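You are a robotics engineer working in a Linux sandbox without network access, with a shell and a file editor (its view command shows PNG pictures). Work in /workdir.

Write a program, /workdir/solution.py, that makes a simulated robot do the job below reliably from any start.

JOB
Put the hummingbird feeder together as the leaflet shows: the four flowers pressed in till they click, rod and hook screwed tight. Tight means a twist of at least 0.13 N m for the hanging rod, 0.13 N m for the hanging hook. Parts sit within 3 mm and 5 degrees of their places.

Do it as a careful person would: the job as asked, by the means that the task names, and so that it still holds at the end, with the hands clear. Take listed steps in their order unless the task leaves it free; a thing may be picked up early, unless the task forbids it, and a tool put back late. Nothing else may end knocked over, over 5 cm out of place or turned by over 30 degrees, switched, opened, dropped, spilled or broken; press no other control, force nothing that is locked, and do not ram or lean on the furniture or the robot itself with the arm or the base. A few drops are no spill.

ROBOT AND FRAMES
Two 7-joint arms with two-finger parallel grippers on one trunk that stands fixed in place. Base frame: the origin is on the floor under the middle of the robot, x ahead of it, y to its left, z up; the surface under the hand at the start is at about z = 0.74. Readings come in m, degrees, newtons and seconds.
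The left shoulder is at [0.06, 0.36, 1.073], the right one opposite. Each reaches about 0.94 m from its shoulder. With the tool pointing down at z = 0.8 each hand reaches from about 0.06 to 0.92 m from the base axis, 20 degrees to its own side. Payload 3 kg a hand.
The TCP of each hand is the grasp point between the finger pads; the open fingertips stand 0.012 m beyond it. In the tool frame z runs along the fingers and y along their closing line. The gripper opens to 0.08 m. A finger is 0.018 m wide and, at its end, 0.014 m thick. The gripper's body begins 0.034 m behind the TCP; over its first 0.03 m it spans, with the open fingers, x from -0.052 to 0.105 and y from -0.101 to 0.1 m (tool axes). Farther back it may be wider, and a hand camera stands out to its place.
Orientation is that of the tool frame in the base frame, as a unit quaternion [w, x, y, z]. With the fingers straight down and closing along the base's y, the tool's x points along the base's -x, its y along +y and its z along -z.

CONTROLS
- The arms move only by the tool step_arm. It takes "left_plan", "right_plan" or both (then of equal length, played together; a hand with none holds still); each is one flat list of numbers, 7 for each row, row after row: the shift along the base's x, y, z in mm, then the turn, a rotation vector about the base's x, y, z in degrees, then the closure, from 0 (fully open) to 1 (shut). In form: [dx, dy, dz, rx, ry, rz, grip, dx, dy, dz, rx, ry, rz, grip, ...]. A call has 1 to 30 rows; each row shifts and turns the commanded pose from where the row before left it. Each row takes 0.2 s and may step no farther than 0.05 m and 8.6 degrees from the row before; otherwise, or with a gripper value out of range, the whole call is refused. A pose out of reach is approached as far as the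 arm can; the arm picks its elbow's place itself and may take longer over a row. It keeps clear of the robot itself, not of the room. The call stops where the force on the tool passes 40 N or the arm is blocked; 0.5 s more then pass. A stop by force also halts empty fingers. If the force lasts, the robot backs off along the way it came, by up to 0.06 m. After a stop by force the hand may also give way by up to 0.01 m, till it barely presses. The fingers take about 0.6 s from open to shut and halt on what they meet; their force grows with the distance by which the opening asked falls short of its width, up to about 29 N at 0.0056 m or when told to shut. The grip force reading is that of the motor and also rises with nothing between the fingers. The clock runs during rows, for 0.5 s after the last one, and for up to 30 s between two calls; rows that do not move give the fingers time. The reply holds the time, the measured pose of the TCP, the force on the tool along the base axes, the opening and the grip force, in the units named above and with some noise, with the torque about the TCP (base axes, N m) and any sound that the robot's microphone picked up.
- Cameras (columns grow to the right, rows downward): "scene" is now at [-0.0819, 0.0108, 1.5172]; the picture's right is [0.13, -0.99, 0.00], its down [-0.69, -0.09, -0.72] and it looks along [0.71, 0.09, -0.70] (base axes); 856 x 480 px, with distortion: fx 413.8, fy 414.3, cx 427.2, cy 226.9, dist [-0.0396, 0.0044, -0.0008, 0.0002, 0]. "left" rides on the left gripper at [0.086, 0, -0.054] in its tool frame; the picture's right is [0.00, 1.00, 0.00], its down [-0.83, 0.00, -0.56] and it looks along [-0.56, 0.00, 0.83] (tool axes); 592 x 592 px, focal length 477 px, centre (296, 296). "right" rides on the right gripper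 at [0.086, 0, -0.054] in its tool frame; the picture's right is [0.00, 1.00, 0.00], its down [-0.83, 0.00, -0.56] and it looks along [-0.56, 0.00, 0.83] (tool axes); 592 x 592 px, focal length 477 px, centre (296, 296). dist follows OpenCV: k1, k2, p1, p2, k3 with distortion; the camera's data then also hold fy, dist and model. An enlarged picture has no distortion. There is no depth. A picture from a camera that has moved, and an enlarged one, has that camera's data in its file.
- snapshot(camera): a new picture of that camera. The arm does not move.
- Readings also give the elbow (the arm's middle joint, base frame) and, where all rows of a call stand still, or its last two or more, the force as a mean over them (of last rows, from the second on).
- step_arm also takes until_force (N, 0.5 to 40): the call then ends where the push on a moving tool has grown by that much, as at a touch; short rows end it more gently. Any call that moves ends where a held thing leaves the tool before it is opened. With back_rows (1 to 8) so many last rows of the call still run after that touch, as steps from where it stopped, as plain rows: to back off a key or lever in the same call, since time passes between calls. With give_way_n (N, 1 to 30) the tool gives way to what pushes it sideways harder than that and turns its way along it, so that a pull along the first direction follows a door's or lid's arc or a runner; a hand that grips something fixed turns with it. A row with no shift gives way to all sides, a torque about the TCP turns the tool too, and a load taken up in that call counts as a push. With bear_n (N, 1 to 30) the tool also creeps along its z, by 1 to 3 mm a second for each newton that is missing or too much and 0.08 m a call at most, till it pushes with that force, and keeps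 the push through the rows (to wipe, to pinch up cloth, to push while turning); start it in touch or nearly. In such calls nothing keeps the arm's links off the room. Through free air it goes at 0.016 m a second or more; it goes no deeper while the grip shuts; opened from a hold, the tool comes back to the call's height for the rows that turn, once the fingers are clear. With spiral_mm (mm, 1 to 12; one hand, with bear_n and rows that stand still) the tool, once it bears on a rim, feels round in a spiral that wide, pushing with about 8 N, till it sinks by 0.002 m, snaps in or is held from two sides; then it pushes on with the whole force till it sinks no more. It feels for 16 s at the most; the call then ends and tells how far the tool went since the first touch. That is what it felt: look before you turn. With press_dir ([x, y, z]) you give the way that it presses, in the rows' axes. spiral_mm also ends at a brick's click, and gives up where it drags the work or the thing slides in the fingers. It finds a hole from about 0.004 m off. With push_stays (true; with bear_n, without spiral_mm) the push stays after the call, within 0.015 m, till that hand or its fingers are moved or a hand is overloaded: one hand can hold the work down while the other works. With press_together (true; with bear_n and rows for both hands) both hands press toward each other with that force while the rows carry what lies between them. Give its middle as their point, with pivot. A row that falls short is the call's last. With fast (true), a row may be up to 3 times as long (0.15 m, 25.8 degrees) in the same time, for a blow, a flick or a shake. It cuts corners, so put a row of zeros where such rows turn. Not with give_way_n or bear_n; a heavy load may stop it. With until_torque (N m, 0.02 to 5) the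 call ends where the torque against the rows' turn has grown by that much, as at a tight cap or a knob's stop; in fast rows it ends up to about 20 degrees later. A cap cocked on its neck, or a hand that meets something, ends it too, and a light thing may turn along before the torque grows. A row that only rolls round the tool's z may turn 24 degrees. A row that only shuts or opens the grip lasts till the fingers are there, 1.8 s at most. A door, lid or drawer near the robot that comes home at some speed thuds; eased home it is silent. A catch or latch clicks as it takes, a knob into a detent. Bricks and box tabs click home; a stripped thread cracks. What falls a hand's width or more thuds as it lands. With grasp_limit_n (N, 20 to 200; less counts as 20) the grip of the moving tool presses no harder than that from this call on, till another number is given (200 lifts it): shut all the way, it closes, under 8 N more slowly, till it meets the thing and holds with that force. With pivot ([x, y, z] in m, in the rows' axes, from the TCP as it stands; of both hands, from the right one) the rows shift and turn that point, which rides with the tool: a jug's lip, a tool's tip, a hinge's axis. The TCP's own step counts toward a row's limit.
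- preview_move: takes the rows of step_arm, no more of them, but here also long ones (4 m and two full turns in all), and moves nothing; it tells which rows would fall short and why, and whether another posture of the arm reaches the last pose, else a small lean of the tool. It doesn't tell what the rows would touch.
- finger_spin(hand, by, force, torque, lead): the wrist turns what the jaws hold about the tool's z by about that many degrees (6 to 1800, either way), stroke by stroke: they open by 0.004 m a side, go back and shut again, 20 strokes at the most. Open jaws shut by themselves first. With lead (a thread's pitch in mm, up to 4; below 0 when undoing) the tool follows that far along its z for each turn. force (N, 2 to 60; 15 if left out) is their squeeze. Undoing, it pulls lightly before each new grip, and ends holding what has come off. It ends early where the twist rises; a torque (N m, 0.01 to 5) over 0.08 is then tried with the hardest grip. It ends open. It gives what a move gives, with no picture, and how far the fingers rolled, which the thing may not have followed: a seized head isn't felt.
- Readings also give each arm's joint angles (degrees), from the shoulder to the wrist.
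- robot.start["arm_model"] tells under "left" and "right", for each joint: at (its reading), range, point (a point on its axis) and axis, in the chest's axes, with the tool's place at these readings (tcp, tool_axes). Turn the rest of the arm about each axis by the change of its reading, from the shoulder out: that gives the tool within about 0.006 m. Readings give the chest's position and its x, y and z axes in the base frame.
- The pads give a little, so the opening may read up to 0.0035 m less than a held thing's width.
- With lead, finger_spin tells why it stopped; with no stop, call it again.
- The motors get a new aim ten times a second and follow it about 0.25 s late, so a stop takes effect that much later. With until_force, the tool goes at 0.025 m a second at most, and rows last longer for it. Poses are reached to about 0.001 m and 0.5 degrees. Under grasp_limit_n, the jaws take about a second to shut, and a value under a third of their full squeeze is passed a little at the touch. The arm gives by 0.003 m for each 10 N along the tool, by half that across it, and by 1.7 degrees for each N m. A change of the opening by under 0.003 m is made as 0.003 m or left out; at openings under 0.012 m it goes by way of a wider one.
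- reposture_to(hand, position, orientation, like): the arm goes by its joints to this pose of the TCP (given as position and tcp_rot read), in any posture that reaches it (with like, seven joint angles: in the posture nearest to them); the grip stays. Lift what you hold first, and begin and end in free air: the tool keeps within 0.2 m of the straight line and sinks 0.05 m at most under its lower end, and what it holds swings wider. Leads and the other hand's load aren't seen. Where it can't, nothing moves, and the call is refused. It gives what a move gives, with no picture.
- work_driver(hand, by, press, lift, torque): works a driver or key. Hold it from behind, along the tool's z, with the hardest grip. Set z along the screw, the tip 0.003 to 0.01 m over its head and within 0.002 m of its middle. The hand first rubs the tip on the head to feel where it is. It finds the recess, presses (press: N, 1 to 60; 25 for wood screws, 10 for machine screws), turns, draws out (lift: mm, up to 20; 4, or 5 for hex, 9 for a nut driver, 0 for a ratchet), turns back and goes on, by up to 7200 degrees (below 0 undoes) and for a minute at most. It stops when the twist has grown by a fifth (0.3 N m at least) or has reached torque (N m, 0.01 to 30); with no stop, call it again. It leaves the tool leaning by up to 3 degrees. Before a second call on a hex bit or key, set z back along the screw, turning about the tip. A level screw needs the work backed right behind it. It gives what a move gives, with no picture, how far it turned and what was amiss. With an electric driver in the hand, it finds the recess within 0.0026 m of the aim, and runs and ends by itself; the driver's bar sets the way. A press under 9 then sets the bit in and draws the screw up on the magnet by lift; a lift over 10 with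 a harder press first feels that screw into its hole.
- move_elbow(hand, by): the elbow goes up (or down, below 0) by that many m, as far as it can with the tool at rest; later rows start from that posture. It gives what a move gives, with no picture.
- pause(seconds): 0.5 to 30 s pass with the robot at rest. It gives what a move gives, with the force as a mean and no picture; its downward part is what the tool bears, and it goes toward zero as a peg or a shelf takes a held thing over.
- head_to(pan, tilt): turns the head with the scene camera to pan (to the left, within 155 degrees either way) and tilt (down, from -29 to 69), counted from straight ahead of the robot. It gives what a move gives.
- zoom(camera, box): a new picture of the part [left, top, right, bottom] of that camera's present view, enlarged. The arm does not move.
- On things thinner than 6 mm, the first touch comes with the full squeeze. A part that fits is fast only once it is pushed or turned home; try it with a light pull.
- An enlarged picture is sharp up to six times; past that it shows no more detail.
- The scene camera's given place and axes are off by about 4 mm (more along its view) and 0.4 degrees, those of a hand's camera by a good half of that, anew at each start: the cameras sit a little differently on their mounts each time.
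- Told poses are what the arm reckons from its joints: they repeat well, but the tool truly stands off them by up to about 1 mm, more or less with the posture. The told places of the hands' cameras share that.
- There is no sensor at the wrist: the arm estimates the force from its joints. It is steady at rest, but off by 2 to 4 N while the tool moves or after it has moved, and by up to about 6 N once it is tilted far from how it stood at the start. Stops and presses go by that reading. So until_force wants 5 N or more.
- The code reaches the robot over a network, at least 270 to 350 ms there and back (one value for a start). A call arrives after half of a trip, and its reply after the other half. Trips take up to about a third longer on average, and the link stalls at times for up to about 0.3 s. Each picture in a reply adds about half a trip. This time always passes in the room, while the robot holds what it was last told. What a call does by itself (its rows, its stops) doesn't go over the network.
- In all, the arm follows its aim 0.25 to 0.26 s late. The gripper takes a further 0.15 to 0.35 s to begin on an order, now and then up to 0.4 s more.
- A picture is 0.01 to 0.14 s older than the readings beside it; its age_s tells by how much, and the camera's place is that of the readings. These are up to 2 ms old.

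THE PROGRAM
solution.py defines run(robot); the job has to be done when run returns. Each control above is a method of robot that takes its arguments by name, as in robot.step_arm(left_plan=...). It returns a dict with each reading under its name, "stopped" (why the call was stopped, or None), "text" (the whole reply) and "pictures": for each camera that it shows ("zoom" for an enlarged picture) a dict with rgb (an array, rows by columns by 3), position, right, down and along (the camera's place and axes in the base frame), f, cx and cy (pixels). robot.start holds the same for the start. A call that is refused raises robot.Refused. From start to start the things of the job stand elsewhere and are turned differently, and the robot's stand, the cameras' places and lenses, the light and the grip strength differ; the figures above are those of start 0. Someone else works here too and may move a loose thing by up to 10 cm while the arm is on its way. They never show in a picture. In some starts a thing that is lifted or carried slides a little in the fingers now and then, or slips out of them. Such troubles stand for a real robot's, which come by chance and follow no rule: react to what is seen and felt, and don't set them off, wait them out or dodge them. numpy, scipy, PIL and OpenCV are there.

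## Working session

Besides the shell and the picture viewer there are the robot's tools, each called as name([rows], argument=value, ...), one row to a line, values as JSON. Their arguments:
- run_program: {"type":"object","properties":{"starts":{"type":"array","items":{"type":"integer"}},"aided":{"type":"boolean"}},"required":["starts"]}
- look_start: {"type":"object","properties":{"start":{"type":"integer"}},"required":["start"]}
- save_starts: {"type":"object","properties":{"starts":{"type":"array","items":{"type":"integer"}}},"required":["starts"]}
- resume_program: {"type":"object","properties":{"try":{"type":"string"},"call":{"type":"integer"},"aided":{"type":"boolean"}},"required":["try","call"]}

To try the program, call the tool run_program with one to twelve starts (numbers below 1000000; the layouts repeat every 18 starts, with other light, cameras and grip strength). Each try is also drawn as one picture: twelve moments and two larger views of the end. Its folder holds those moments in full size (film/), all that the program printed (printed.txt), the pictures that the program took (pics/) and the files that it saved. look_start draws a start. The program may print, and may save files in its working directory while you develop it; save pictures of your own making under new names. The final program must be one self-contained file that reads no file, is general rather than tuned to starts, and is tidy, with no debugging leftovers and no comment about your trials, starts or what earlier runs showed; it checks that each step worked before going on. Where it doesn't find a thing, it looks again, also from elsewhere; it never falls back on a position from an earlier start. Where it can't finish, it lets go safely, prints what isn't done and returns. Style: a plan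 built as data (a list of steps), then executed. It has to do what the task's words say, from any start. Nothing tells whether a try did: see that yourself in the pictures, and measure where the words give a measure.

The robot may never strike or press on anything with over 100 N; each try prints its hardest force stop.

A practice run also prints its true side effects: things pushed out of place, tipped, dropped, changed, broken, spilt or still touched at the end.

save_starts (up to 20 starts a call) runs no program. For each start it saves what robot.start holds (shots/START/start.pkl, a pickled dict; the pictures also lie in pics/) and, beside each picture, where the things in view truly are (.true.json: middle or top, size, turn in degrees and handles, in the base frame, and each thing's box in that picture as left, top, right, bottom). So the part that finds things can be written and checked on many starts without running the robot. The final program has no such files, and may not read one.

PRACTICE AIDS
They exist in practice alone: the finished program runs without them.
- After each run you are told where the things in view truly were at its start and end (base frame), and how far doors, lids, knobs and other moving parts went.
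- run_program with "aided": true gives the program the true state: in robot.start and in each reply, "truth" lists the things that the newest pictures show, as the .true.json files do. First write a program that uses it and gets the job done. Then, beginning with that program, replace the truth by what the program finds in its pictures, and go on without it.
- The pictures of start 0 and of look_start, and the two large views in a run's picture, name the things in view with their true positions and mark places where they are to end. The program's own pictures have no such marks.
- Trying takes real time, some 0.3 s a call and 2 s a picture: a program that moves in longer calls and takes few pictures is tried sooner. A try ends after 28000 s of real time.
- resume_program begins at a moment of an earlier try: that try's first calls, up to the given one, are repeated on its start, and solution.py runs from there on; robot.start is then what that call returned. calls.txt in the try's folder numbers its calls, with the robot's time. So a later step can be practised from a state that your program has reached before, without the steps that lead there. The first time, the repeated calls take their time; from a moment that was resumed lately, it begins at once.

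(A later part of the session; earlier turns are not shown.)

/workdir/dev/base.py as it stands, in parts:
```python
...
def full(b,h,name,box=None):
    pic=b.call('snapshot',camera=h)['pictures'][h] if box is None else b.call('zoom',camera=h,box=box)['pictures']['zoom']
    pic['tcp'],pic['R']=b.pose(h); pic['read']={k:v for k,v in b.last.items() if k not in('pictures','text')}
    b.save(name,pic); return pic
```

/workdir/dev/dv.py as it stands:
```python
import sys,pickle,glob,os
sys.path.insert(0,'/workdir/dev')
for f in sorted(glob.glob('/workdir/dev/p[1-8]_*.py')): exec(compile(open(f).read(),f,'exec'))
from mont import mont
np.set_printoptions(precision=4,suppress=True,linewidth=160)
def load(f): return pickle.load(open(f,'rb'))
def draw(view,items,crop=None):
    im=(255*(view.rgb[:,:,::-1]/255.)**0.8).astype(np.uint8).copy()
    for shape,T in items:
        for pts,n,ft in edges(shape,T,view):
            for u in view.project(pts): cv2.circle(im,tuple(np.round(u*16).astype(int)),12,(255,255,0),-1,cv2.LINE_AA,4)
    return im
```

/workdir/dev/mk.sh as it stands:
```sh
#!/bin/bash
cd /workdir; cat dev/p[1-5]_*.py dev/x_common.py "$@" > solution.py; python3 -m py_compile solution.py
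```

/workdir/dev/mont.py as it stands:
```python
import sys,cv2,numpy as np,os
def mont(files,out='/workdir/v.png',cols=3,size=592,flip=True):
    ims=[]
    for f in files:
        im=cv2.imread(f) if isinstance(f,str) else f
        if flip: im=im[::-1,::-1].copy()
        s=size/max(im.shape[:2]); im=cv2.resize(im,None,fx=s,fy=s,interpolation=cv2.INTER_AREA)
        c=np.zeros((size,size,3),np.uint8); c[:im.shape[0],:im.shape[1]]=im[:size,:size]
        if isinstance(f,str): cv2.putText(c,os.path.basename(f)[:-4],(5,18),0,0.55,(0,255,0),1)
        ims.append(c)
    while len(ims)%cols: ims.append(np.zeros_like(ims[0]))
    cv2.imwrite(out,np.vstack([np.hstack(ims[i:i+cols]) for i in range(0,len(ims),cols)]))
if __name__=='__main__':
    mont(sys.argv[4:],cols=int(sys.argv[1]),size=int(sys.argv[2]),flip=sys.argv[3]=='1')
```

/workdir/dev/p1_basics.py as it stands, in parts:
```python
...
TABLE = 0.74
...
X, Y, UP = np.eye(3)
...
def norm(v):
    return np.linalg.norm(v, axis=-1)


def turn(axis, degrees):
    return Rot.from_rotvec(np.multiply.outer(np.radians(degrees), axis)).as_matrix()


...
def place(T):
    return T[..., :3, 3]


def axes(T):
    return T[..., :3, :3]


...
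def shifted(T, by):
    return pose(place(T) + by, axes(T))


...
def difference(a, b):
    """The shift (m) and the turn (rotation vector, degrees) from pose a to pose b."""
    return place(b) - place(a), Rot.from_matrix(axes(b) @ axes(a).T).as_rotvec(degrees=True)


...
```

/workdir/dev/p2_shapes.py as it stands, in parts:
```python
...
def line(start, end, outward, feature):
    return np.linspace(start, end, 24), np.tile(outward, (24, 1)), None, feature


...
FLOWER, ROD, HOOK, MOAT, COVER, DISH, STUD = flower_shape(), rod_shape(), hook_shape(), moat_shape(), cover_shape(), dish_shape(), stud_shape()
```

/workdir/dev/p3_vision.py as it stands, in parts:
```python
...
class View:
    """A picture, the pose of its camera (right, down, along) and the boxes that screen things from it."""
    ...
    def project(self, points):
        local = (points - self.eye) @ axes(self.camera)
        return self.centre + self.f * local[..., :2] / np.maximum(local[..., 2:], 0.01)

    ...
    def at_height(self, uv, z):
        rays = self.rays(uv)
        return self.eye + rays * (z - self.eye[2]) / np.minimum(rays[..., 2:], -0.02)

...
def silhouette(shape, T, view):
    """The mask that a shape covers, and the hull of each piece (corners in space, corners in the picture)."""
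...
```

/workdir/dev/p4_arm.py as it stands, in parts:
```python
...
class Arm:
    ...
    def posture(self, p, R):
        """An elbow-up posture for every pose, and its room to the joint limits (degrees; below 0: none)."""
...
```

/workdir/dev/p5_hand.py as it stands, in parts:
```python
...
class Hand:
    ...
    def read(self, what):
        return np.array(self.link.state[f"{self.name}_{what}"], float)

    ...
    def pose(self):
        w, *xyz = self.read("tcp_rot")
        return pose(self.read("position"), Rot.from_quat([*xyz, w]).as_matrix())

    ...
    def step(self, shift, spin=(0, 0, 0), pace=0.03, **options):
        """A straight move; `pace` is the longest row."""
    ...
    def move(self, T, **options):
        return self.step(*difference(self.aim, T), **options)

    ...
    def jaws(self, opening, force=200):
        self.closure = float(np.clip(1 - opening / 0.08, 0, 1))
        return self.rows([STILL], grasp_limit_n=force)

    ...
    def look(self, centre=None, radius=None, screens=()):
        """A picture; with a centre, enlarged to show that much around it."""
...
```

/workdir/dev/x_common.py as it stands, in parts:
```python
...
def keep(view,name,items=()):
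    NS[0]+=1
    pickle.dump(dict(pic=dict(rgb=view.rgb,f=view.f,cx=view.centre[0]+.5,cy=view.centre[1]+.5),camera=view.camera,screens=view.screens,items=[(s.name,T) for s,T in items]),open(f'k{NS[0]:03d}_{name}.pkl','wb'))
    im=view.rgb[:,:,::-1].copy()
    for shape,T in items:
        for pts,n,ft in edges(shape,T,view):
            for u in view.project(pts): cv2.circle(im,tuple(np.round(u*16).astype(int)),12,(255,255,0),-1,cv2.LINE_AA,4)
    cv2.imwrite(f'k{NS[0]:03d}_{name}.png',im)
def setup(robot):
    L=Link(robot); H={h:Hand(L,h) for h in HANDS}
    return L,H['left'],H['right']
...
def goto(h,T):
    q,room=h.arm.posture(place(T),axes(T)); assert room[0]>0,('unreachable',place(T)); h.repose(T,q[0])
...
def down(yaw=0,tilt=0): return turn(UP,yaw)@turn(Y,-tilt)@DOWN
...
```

run_program(starts=[10,11,12,13,14,15,16,17], aided=true)

```text
start 10: the program ran to its end; ended at 28 s after 34 calls; force stops 0; side effects: none; picture: runs/025_start10/film.png
truly, at the start (base frame, m): nectar dish middle [0.796, 0.116, 0.772], turned -179.0 degrees; feeder cover middle [0.654, 0.348, 0.752], turned 19.0 degrees; ant moat middle [0.869, -0.105, 0.752], turned 119.0 degrees; feeder flower middle [0.647, 0.042, 0.751], turned -97.0 degrees; feeder flower middle [0.657, -0.011, 0.765], turned 175.0 degrees; feeder flower middle [0.789, -0.164, 0.759], turned 44.0 degrees; feeder flower middle [0.681, -0.21, 0.751], turned 50.0 degrees; hanging rod middle [0.767, -0.085, 0.812], turned -90.0 degrees; hanging hook middle [0.639, -0.078, 0.75], turned 178.0 degrees; feeder parts board middle [0.735, -0.085, 0.753], turned -90.0 degrees
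truly, at the end (base frame, m): nectar dish middle [0.796, 0.116, 0.772], turned -179.0 degrees; feeder cover middle [0.654, 0.348, 0.752], turned 19.0 degrees; ant moat middle [0.869, -0.105, 0.752], turned 119.0 degrees; feeder flower middle [0.647, 0.042, 0.751], turned -97.0 degrees; feeder flower middle [0.657, -0.011, 0.765], turned 175.0 degrees; feeder flower middle [0.789, -0.164, 0.759], turned 44.0 degrees; feeder flower middle [0.681, -0.21, 0.751], turned 50.0 degrees; hanging rod middle [0.767, -0.085, 0.812], turned -90.0 degrees; hanging hook middle [0.639, -0.078, 0.75], turned 178.0 degrees; feeder parts board middle [0.735, -0.085, 0.753], turned -90.0 degrees
1.0 1.0

start 11: the program ran to its end; ended at 31 s after 34 calls; force stops 0; side effects: none; picture: runs/025_start11/film.png
truly, at the start (base frame, m): nectar dish middle [0.766, 0.155, 0.772], turned -93.0 degrees; feeder cover middle [0.64, 0.352, 0.752], turned -87.0 degrees; ant moat middle [0.85, -0.014, 0.752], turned -136.0 degrees; feeder flower middle [0.667, -0.11, 0.759], turned 178.0 degrees; feeder flower middle [0.637, -0.163, 0.751], turned -38.0 degrees; feeder flower middle [0.863, -0.144, 0.751], turned 176.0 degrees; feeder flower middle [0.703, -0.234, 0.751], turned -105.0 degrees; hanging rod middle [0.767, -0.085, 0.812], turned -90.0 degrees; hanging hook middle [0.824, -0.2, 0.754], turned -121.0 degrees; feeder parts board middle [0.735, -0.085, 0.753], turned -90.0 degrees
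truly, at the end (base frame, m): nectar dish middle [0.766, 0.155, 0.772], turned -93.0 degrees; feeder cover middle [0.64, 0.352, 0.752], turned -87.0 degrees; ant moat middle [0.85, -0.014, 0.752], turned -136.0 degrees; feeder flower middle [0.667, -0.11, 0.759], turned 178.0 degrees; feeder flower middle [0.637, -0.163, 0.751], turned -38.0 degrees; feeder flower middle [0.863, -0.144, 0.751], turned 176.0 degrees; feeder flower middle [0.703, -0.234, 0.751], turned -105.0 degrees; hanging rod middle [0.767, -0.085, 0.812], turned -90.0 degrees; hanging hook middle [0.824, -0.2, 0.754], turned -121.0 degrees; feeder parts board middle [0.735, -0.085, 0.753], turned -90.0 degrees
1.0 0.99

start 12: the program ran to its end; ended at 29 s after 34 calls; force stops 0; side effects: none; picture: runs/025_start12/film.png
truly, at the start (base frame, m): nectar dish middle [0.771, 0.203, 0.772], turned 89.0 degrees; feeder cover middle [0.632, 0.452, 0.752], turned 116.0 degrees; ant moat middle [0.855, -0.015, 0.752], turned -9.0 degrees; feeder flower middle [0.685, 0.069, 0.765], turned 63.0 degrees; feeder flower middle [0.603, -0.036, 0.751], turned -43.0 degrees; feeder flower middle [0.766, 0.072, 0.765], turned -29.0 degrees; feeder flower middle [0.68, -0.203, 0.753], turned 40.0 degrees; hanging rod middle [0.767, -0.035, 0.812], turned -90.0 degrees; hanging hook middle [0.828, -0.121, 0.753], turned -159.0 degrees; feeder parts board middle [0.735, -0.035, 0.753], turned -90.0 degrees
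truly, at the end (base frame, m): nectar dish middle [0.771, 0.203, 0.772], turned 89.0 degrees; feeder cover middle [0.632, 0.452, 0.752], turned 116.0 degrees; ant moat middle [0.855, -0.015, 0.752], turned -9.0 degrees; feeder flower middle [0.685, 0.069, 0.765], turned 63.0 degrees; feeder flower middle [0.603, -0.036, 0.751], turned -43.0 degrees; feeder flower middle [0.766, 0.072, 0.765], turned -29.0 degrees; feeder flower middle [0.68, -0.203, 0.753], turned 40.0 degrees; hanging rod middle [0.767, -0.035, 0.812], turned -90.0 degrees; hanging hook middle [0.828, -0.121, 0.753], turned -159.0 degrees; feeder parts board middle [0.735, -0.035, 0.753], turned -90.0 degrees
1.0 0.88

start 13: the program ran to its end; ended at 31 s after 34 calls; force stops 0; side effects: none; picture: runs/025_start13/film.png
truly, at the start (base frame, m): nectar dish middle [0.745, 0.145, 0.772], turned -90.0 degrees; feeder cover middle [0.688, 0.354, 0.752], turned 7.0 degrees; ant moat middle [0.773, -0.024, 0.76], turned -92.0 degrees; feeder flower middle [0.693, 0.072, 0.751], turned -147.0 degrees; feeder flower middle [0.831, -0.215, 0.751], turned -51.0 degrees; feeder flower middle [0.64, -0.091, 0.751], turned 13.0 degrees; feeder flower middle [0.661, -0.149, 0.765], turned -106.0 degrees; hanging rod middle [0.771, -0.085, 0.812], turned -92.0 degrees; hanging hook middle [0.78, 0.036, 0.754], turned 31.0 degrees; feeder parts board middle [0.739, -0.084, 0.753], turned -92.0 degrees
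truly, at the end (base frame, m): nectar dish middle [0.745, 0.145, 0.772], turned -90.0 degrees; feeder cover middle [0.688, 0.354, 0.752], turned 7.0 degrees; ant moat middle [0.773, -0.024, 0.76], turned -92.0 degrees; feeder flower middle [0.693, 0.072, 0.751], turned -147.0 degrees; feeder flower middle [0.831, -0.215, 0.751], turned -51.0 degrees; feeder flower middle [0.64, -0.091, 0.751], turned 13.0 degrees; feeder flower middle [0.661, -0.149, 0.765], turned -106.0 degrees; hanging rod middle [0.771, -0.085, 0.812], turned -92.0 degrees; hanging hook middle [0.78, 0.036, 0.754], turned 31.0 degrees; feeder parts board middle [0.739, -0.084, 0.753], turned -92.0 degrees
0.99 0.85

start 14: the program ran to its end; ended at 33 s after 34 calls; force stops 0; side effects: none; picture: runs/025_start14/film.png
truly, at the start (base frame, m): nectar dish middle [0.839, 0.178, 0.772], turned -96.0 degrees; feeder cover middle [0.666, 0.464, 0.752], turned -32.0 degrees; ant moat middle [0.817, 0.027, 0.76], turned -90.0 degrees; feeder flower middle [0.687, 0.075, 0.751], turned 127.0 degrees; feeder flower middle [0.805, -0.196, 0.751], turned -58.0 degrees; feeder flower middle [0.656, -0.061, 0.751], turned 152.0 degrees; feeder flower middle [0.774, -0.078, 0.759], turned -44.0 degrees; hanging rod middle [0.817, -0.035, 0.812], turned -90.0 degrees; hanging hook middle [0.721, -0.015, 0.778], turned 45.0 degrees; feeder parts board middle [0.785, -0.035, 0.753], turned -90.0 degrees
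truly, at the end (base frame, m): nectar dish middle [0.839, 0.178, 0.772], turned -96.0 degrees; feeder cover middle [0.666, 0.464, 0.752], turned -32.0 degrees; ant moat middle [0.817, 0.027, 0.76], turned -90.0 degrees; feeder flower middle [0.687, 0.075, 0.751], turned 127.0 degrees; feeder flower middle [0.805, -0.196, 0.751], turned -58.0 degrees; feeder flower middle [0.656, -0.061, 0.751], turned 152.0 degrees; feeder flower middle [0.774, -0.078, 0.759], turned -44.0 degrees; hanging rod middle [0.817, -0.035, 0.812], turned -90.0 degrees; hanging hook middle [0.721, -0.015, 0.778], turned 45.0 degrees; feeder parts board middle [0.785, -0.035, 0.753], turned -90.0 degrees
1.0 0.92

start 15: the program ran to its end; ended at 31 s after 34 calls; force stops 0; side effects: none; picture: runs/025_start15/film.png
truly, at the start (base frame, m): nectar dish middle [0.816, 0.179, 0.772], turned -90.0 degrees; feeder cover middle [0.674, 0.412, 0.752], turned -98.0 degrees; ant moat middle [0.767, -0.023, 0.76], turned -90.0 degrees; feeder flower middle [0.696, -0.059, 0.762], turned -65.0 degrees; feeder flower middle [0.831, -0.176, 0.751], turned 164.0 degrees; feeder flower middle [0.636, -0.146, 0.751], turned -30.0 degrees; feeder flower middle [0.717, -0.243, 0.751], turned -79.0 degrees; hanging rod middle [0.767, -0.085, 0.812], turned -90.0 degrees; hanging hook middle [0.767, -0.153, 0.778], turned -90.0 degrees; feeder parts board middle [0.735, -0.085, 0.753], turned -90.0 degrees
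truly, at the end (base frame, m): nectar dish middle [0.816, 0.179, 0.772], turned -90.0 degrees; feeder cover middle [0.674, 0.412, 0.752], turned -98.0 degrees; ant moat middle [0.767, -0.023, 0.76], turned -90.0 degrees; feeder flower middle [0.696, -0.059, 0.762], turned -65.0 degrees; feeder flower middle [0.831, -0.176, 0.751], turned 164.0 degrees; feeder flower middle [0.636, -0.146, 0.751], turned -30.0 degrees; feeder flower middle [0.717, -0.243, 0.751], turned -79.0 degrees; hanging rod middle [0.767, -0.085, 0.812], turned -90.0 degrees; hanging hook middle [0.767, -0.153, 0.778], turned -90.0 degrees; feeder parts board middle [0.735, -0.085, 0.753], turned -90.0 degrees
1.0 1.0

start 16: the program ran to its end; ended at 30 s after 34 calls; force stops 0; side effects: none; picture: runs/025_start16/film.png
truly, at the start (base frame, m): nectar dish middle [0.743, 0.128, 0.772], turned -86.0 degrees; feeder cover middle [0.69, 0.356, 0.752], turned -114.0 degrees; ant moat middle [0.767, -0.023, 0.76], turned -90.0 degrees; feeder flower middle [0.667, 0.008, 0.759], turned 162.0 degrees; feeder flower middle [0.64, -0.085, 0.751], turned -59.0 degrees; feeder flower middle [0.608, -0.135, 0.751], turned 130.0 degrees; feeder flower middle [0.639, -0.208, 0.751], turned 12.0 degrees; hanging rod middle [0.767, -0.085, 0.812], turned -90.0 degrees; hanging hook middle [0.733, -0.16, 0.756], turned -9.0 degrees; feeder parts board middle [0.735, -0.085, 0.753], turned -90.0 degrees
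truly, at the end (base frame, m): nectar dish middle [0.743, 0.128, 0.772], turned -86.0 degrees; feeder cover middle [0.69, 0.356, 0.752], turned -114.0 degrees; ant moat middle [0.767, -0.023, 0.76], turned -90.0 degrees; feeder flower middle [0.667, 0.008, 0.759], turned 162.0 degrees; feeder flower middle [0.64, -0.085, 0.751], turned -59.0 degrees; feeder flower middle [0.608, -0.135, 0.751], turned 130.0 degrees; feeder flower middle [0.639, -0.208, 0.751], turned 12.0 degrees; hanging rod middle [0.767, -0.085, 0.812], turned -90.0 degrees; hanging hook middle [0.733, -0.16, 0.756], turned -9.0 degrees; feeder parts board middle [0.735, -0.085, 0.753], turned -90.0 degrees
1.0 1.0

start 17: the program ran to its end; ended at 27 s after 34 calls; force stops 0; side effects: none; picture: runs/025_start17/film.png
truly, at the start (base frame, m): nectar dish middle [0.806, 0.071, 0.772], turned -167.0 degrees; feeder cover middle [0.674, 0.361, 0.752], turned -20.0 degrees; ant moat middle [0.767, -0.123, 0.76], turned -90.0 degrees; feeder flower middle [0.771, -0.233, 0.759], turned 132.0 degrees; feeder flower middle [0.634, -0.153, 0.751], turned 80.0 degrees; feeder flower middle [0.662, -0.266, 0.76], turned -164.0 degrees; feeder flower middle [0.721, -0.06, 0.751], turned 169.0 degrees; hanging rod middle [0.767, -0.185, 0.812], turned -90.0 degrees; hanging hook middle [0.741, -0.314, 0.748], turned 87.0 degrees; feeder parts board middle [0.735, -0.185, 0.753], turned -90.0 degrees
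truly, at the end (base frame, m): nectar dish middle [0.806, 0.071, 0.772], turned -167.0 degrees; feeder cover middle [0.674, 0.361, 0.752], turned -20.0 degrees; ant moat middle [0.767, -0.123, 0.76], turned -90.0 degrees; feeder flower middle [0.771, -0.233, 0.759], turned 132.0 degrees; feeder flower middle [0.634, -0.153, 0.751], turned 80.0 degrees; feeder flower middle [0.662, -0.266, 0.76], turned -164.0 degrees; feeder flower middle [0.721, -0.06, 0.751], turned 169.0 degrees; hanging rod middle [0.767, -0.185, 0.812], turned -90.0 degrees; hanging hook middle [0.741, -0.314, 0.748], turned 87.0 degrees
1.0 1.0
```

```bash
cd /workdir; cat >> dev/dv.py <<'E'
def V(d): return View(d['pic'],d['camera'],d['screens'])
def survey_data(s): return load(glob.glob(f'/workdir/runs/02[345]_start{s}/survey.pkl')[0])
E
cat > dev/t.py <<'E'
exec(open('/workdir/dev/dv.py').read())
ims=[]
for s in range(18):
    for t,zz in survey_data(s)[0]['zooms']:
        if 'hook' in t['name']: ims+=[z['pic']['rgb'][:,:,::-1] for z in zz]
mont(ims,cols=9,size=210,flip=True)
E
python3 dev/t.py
```

```text
(no output)
```

View /workdir/v.png

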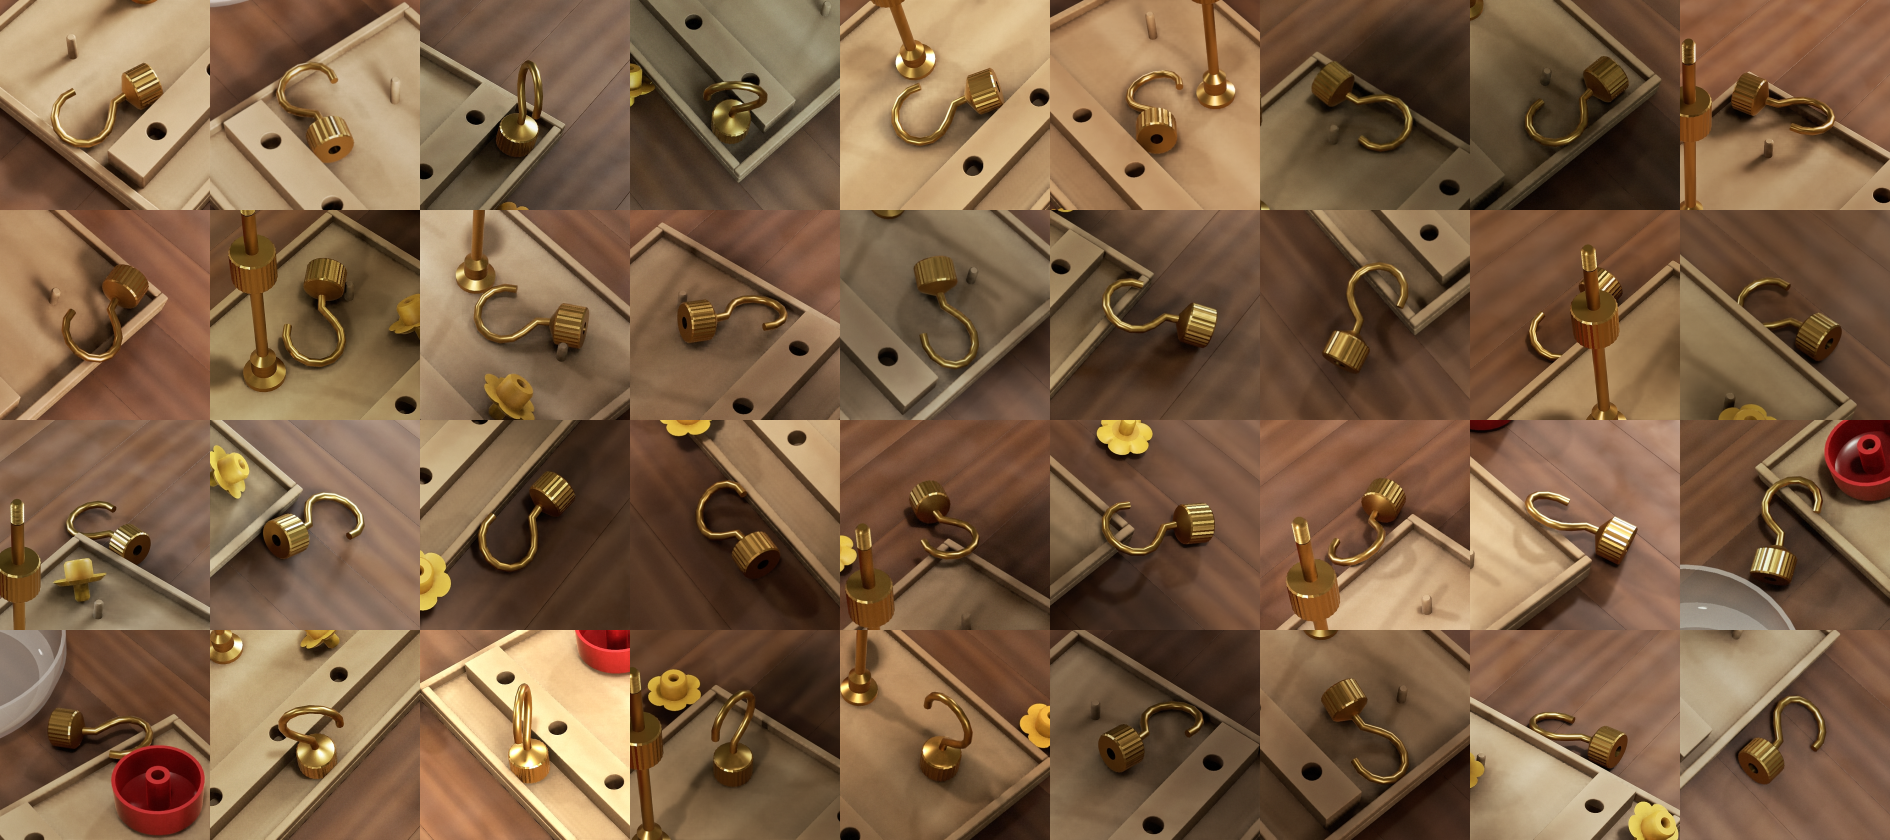

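```bash
cd /workdir; cat > dev/t.py <<'E'
exec(open('/workdir/dev/dv.py').read())
import matplotlib; matplotlib.use('Agg'); import matplotlib.pyplot as plt
D={k:[] for k in ('table','board','rod','flower','red','dish')}
rng=np.random.default_rng(0)
er=lambda m,k=5: cv2.erode(m.astype(np.uint8),np.ones((k,k),np.uint8))>0
for s in range(18):
    SS=survey_data(s); S=SS[0]; tt=list(S['truth'].values())+list(SS[1]['truth'].values())
    g=lambda n:[t for t in tt if n in t['name']]
    for i in (0,1):
        w=V(S['wide'][i]); im=cv2.GaussianBlur(w.rgb.astype(np.float32),(0,0),1)
        ref=np.median((im[:400]/(im[:400,:,1:2]+1e-3)).reshape(-1,3),0)
        def add(k,v,m,n=60):
            im=cv2.GaussianBlur(v.rgb.astype(np.float32),(0,0),1); px=im[m]
            if len(px): px=px[rng.integers(0,len(px),n)]; D[k].append(np.c_[px,np.tile(ref,(n,1))])
        uv=np.stack(np.meshgrid(np.arange(592),np.arange(592)),-1); p=w.at_height(uv,TABLE)
        add('table',w,(p[...,0]>.5)&(p[...,0]<.92)&(p[...,1]>-.42)&((p[...,0]<.57)|(p[...,1]<-.33))&(p[...,1]<.3)&(uv[...,1]<420),100)
        b=g('board'); 
        if b:
            q=w.at_height(uv,.752)-b[0]['centre']; add('board',w,(abs(q[...,0])<.07)&(abs(q[...,1])<.1)&(q[...,0]<0),100)
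        for t,zz in S['zooms']+SS[1]['zooms']:
            v=V(zz[i]); c=np.array(t['centre'])
            if 'rod' in t['name']: add('rod',v,er(silhouette(ROD,pose([*c[:2],.748]),v)[0],7),100)
            if 'flower' in t['name']: add('flower',v,norm(uv-v.project(c))<25,25)
            if 'moat' in t['name']: add('red',v,norm(uv-v.project(c))<60,40)
            if 'cover' in t['name']: add('red',v,norm(uv-v.project(c))<100,40)
            if 'dish' in t['name']: add('dish',v,norm(uv-v.project(c))<110)
D={k:np.vstack(v) for k,v in D.items()}; pickle.dump(D,open('dev/col.pkl','wb'))
fig,ax=plt.subplots(1,3,figsize=(19,7))
for (k,d),c in zip(D.items(),('brown','gray','green','gold','red','blue')):
    l=np.log(d[:,:3]+6); ref=np.log(d[:,3:])
    ax[0].plot(l[:,0]-l[:,1],l[:,1]-l[:,2],'.',ms=1.5,c=c,label=k)
    l=np.log(d[:,:3]/d[:,3:]*[1.4,1,.78]+6)
    ax[1].plot(l[:,0]-l[:,1],l[:,1]-l[:,2],'.',ms=1.5,c=c); 
    if k!='red': ax[2].plot(l[:,1],l[:,1]-l[:,2],'.',ms=1.5,c=c)
ax[0].legend(markerscale=8); [a.grid() for a in ax]; ax[0].set_xlim(-.2,1.6); ax[1].set_xlim(-.2,1.6); plt.tight_layout(); plt.savefig('v.png',dpi=95)
print(np.percentile(D['table'][:,3:],[0,50,100],axis=0))
E
python3 dev/t.py
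```

```text
Traceback (most recent call last):
  File "/workdir/dev/t.py", line 2, in <module>
    import matplotlib; matplotlib.use('Agg'); import matplotlib.pyplot as plt
    ^^^^^^^^^^^^^^^^^
ModuleNotFoundError: No module named 'matplotlib'
```

View /workdir/v.png

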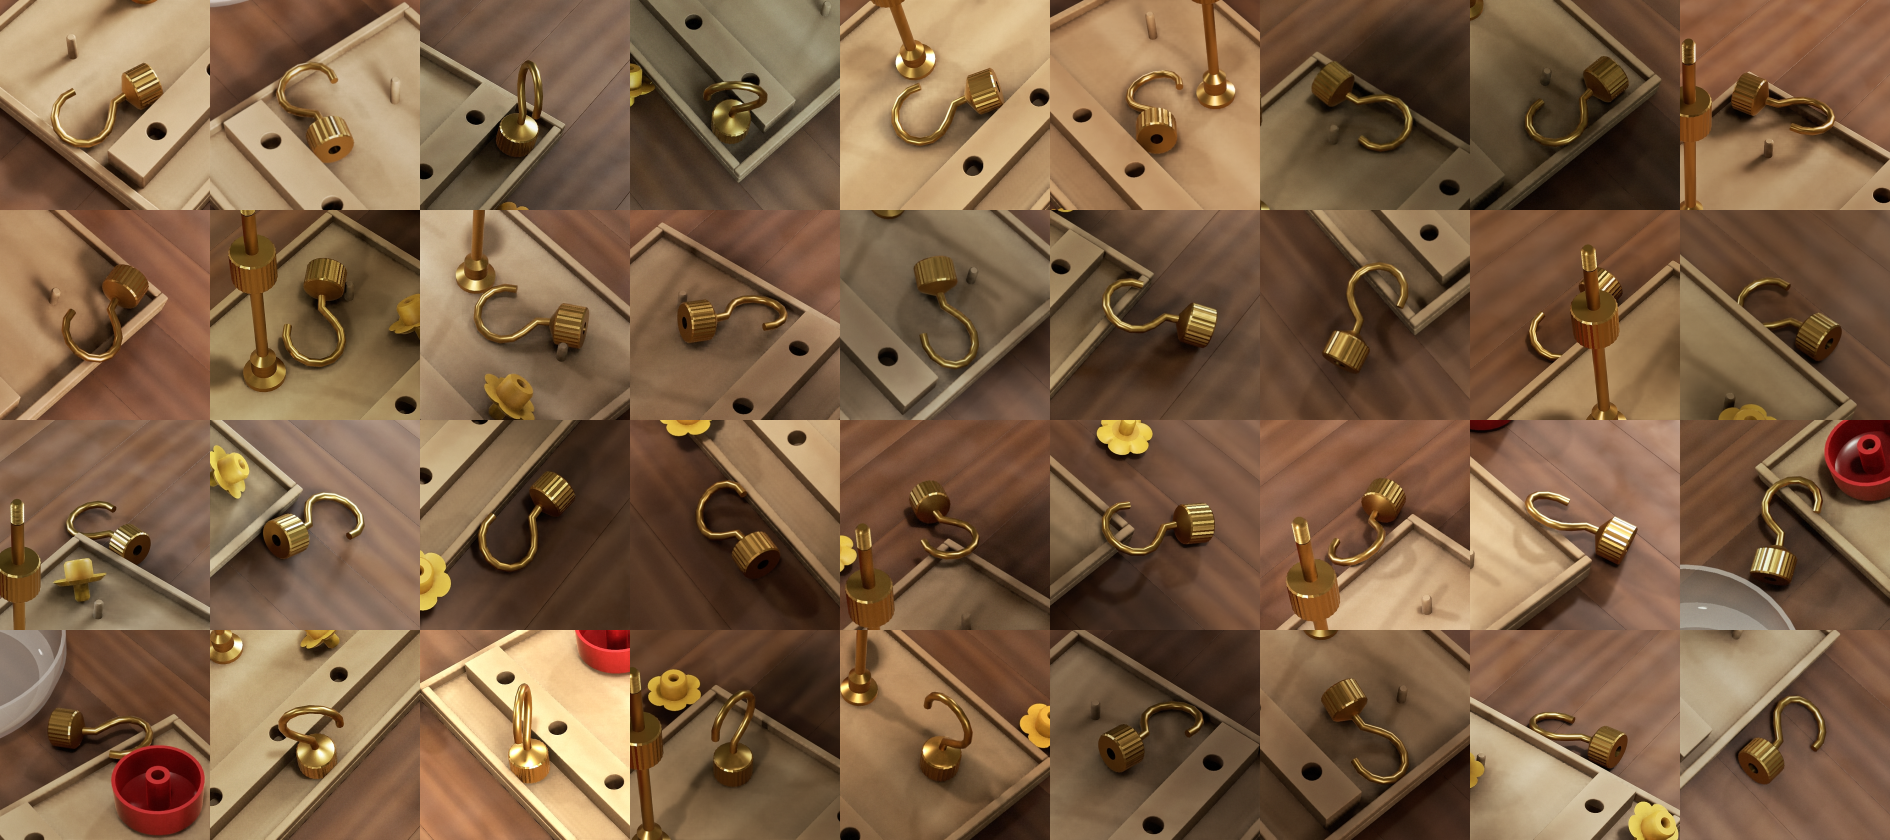

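```bash
cd /workdir; cat >> dev/dv.py <<'E'
def scatter(sets,xr,yr,size=560,step=.2,xs=None):
    im=np.full((size,size,3),255,np.uint8); f=lambda x,y:(((np.asarray(x)-xr[0])/(xr[1]-xr[0])*size).astype(int),(size-(np.asarray(y)-yr[0])/(yr[1]-yr[0])*size).astype(int))
    for x in np.arange(xr[0],xr[1],xs or step): u=int(f(x,0)[0]); cv2.line(im,(u,0),(u,size),(220,220,220)); cv2.putText(im,f'{x:.1f}',(u,size-4),0,.35,(0,0,0))
    for y in np.arange(yr[0],yr[1],step): v=int(f(0,y)[1]); cv2.line(im,(0,v),(size,v),(220,220,220)); cv2.putText(im,f'{y:.1f}',(0,v),0,.35,(0,0,0))
    for x,y,c in sets:
        u,v=f(x,y); k=(u>=0)&(u<size)&(v>=0)&(v<size); im[v[k],u[k]]=c
    return im
E
cat > dev/t2.py <<'E'
import sys; sys.path.insert(0,'/workdir/dev'); exec(open('/workdir/dev/dv.py').read())
D=load('dev/col.pkl'); A,B,C=[],[],[]
for (k,d),c in zip(D.items(),((0,60,120),(0,0,0),(0,170,0),(200,0,200),(0,0,255),(255,100,0))):
    l=np.log(d[:,:3]+6); A.append((l[:,0]-l[:,1],l[:,1]-l[:,2],c))
    l=np.log(d[:,:3]/d[:,3:]*[1.4,1,.78]+6); B.append((l[:,0]-l[:,1],l[:,1]-l[:,2],c))
    if k!='red': C.append((l[:,1],l[:,1]-l[:,2],c))
cv2.imwrite('v.png',np.hstack([scatter(A,(-.2,1.4),(-.4,1.8)),scatter(B,(-.2,1.4),(-.4,1.8)),scatter(C,(2.5,5.8),(-.4,1.8),xs=.5)]))
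print(np.percentile(D['table'][:,3:],[0,50,100],axis=0))
E
sed -i '/matplotlib/d; /^fig,ax/,$d' dev/t.py; python3 dev/t.py; python3 dev/t2.py
```

```text
[[1.2565 1.     0.69  ]
 [1.3723 1.     0.7479]
 [1.5264 1.     0.809 ]]
```

View /workdir/v.png

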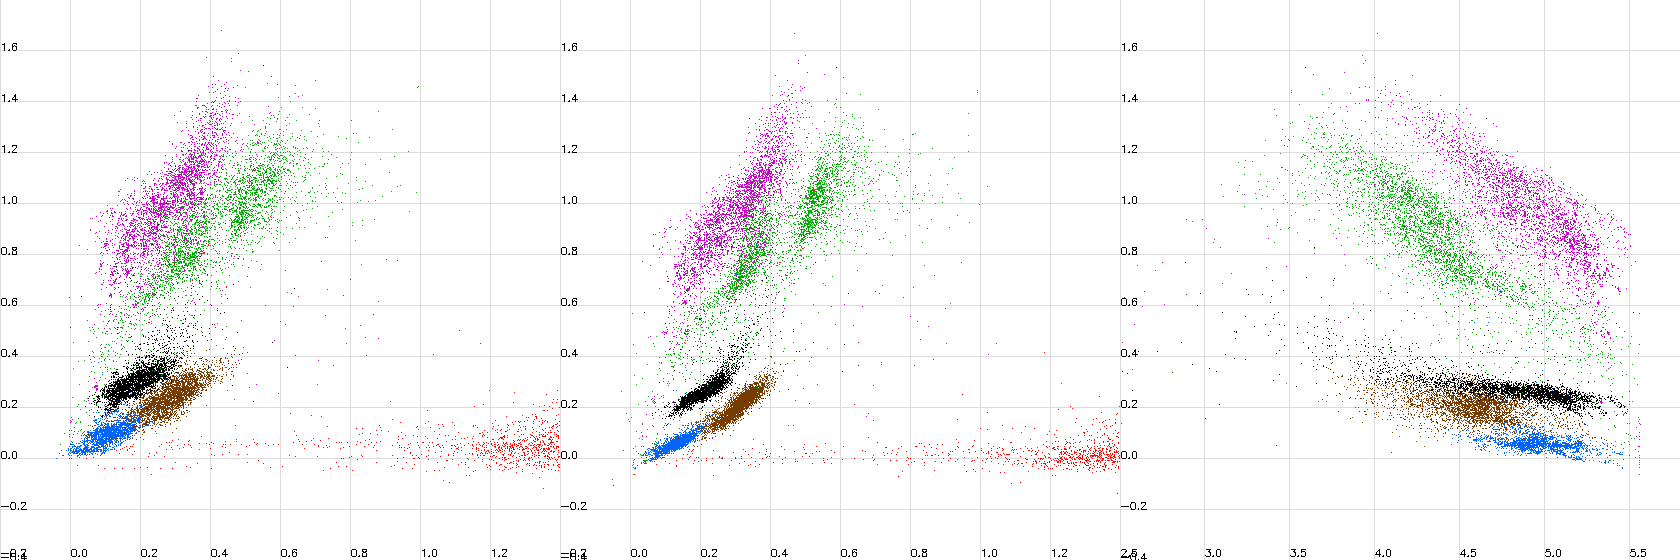

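```bash
cd /workdir; cat > dev/x15.py <<'E'
def run(robot):
    L,l,r=setup(robot)
    c=np.array([.60,0,.93])
    for tl,roll in ((70,0),(90,0),(70,90)):
        Rl=turn(X,-tl)@down(90); Rr=turn(X,tl)@down(-90+roll)
        Tl=pose(c-Rl[:,2]*.012+Y*.006,Rl); Tr=pose(c-Rr[:,2]*.012-Y*.006,Rr)
        print(tl,roll,Rl[:,2],Rl[:,0],[h.arm.posture(place(T),axes(T)) for h,T in ((l,Tl),(r,Tr))])
        l.jaws(.009); r.jaws(.035)
        try:
            goto(l,shifted(Tl,Y*.1+UP*.05)); goto(r,shifted(Tr,-Y*.1+UP*.05))
            l.move(Tl); r.move(shifted(Tr,-Y*.05))
            rep=r.move(Tr,until_force=8); print([x[:200] for x in rep['text'].split('\n') if not x.startswith(('left_','right_','chest','head','clock'))], difference(r.pose,Tr)[0])
            rep=r.jaws(.016); rep=l.jaws(.03); print(rep['stopped'],l.opening,r.opening)
            keep(r.look(),'h')
            l.step(Y*.1); r.step(-Y*.1); l.step(UP*.05); r.step(UP*.05)
        except (Trouble,AssertionError) as e: print('fail',e)
E
dev/mk.sh dev/x15.py
```

```text
(no output)
```

run_program(starts=[0], aided=true)

```text
start 0: the program ran to its end; ended at 77 s after 42 calls; force stops 0; side effects: none; picture: runs/026_start0/film.png
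truly, at the start (base frame, m): nectar dish middle [0.768, 0.102, 0.772], turned -135.0 degrees; feeder cover middle [0.633, 0.36, 0.752], turned -82.0 degrees; ant moat middle [0.858, -0.124, 0.752], turned -72.0 degrees; feeder flower middle [0.641, -0.103, 0.751], turned -128.0 degrees; feeder flower middle [0.718, -0.304, 0.753], turned 149.0 degrees; feeder flower middle [0.639, -0.201, 0.751], turned -6.0 degrees; feeder flower middle [0.81, -0.309, 0.751], turned 44.0 degrees; hanging rod middle [0.767, -0.135, 0.812], turned -90.0 degrees; hanging hook middle [0.727, -0.056, 0.758], turned 161.0 degrees; feeder parts board middle [0.735, -0.135, 0.753], turned -90.0 degrees
truly, at the end (base frame, m): nectar dish middle [0.768, 0.102, 0.772], turned -135.0 degrees; feeder cover middle [0.633, 0.36, 0.752], turned -82.0 degrees; ant moat middle [0.858, -0.124, 0.752], turned -72.0 degrees; feeder flower middle [0.641, -0.103, 0.751], turned -128.0 degrees; feeder flower middle [0.718, -0.304, 0.753], turned 149.0 degrees; feeder flower middle [0.639, -0.201, 0.751], turned -6.0 degrees; hanging rod middle [0.767, -0.135, 0.812], turned -90.0 degrees; hanging hook middle [0.727, -0.056, 0.758], turned 161.0 degrees; feeder parts board middle [0.735, -0.135, 0.753], turned -90.0 degrees
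70 0 [ 0.     -0.9397 -0.342 ] [-0.     -0.342   0.9397] [(array([[  5.0288,  26.7997,  16.0706, 116.4134,  88.1156,  56.8122,  40.5067]]), array([57.5866])), (array([[  5.0231,  26.8023,  16.0651, 116.4103,  88.1116,  56.8197,  40.5205]]), array([57.5897]))]
["right joints allow a turn about the tool's z of: [70.0, -250.0]"] [-0.0003  0.0001  0.0001]
None 0.0297 0.0156
90 0 [ 0. -1. -0.] [-0. -0.  1.] [(array([[ -2.8023,  35.3852,  19.9941, 114.7985,  96.1031,  73.2654,  29.1956]]), array([59.2015])), (array([[ -2.8114,  35.3895,  19.9908, 114.7952,  96.1005,  73.2712,  29.2097]]), array([59.2048]))]
["right joints allow a turn about the tool's z of: [90.0, -240.0]"] [-0.0001  0.0004  0.0001]
None 0.0306 0.0156
70 90 [ 0.     -0.9397 -0.342 ] [-0.     -0.342   0.9397] [(array([[  5.0288,  26.7997,  16.0706, 116.4134,  88.1156,  56.8122,  40.5067]]), array([57.5866])), (array([[  3.0852,  27.0729,  18.2257, 116.4236,  87.4696,  56.0235, -49.4582]]), array([57.5764]))]
["right joints allow a turn about the tool's z of: [160.0, -160.0]"] [ 0.      0.0001 -0.0007]
None 0.0299 0.0156
```

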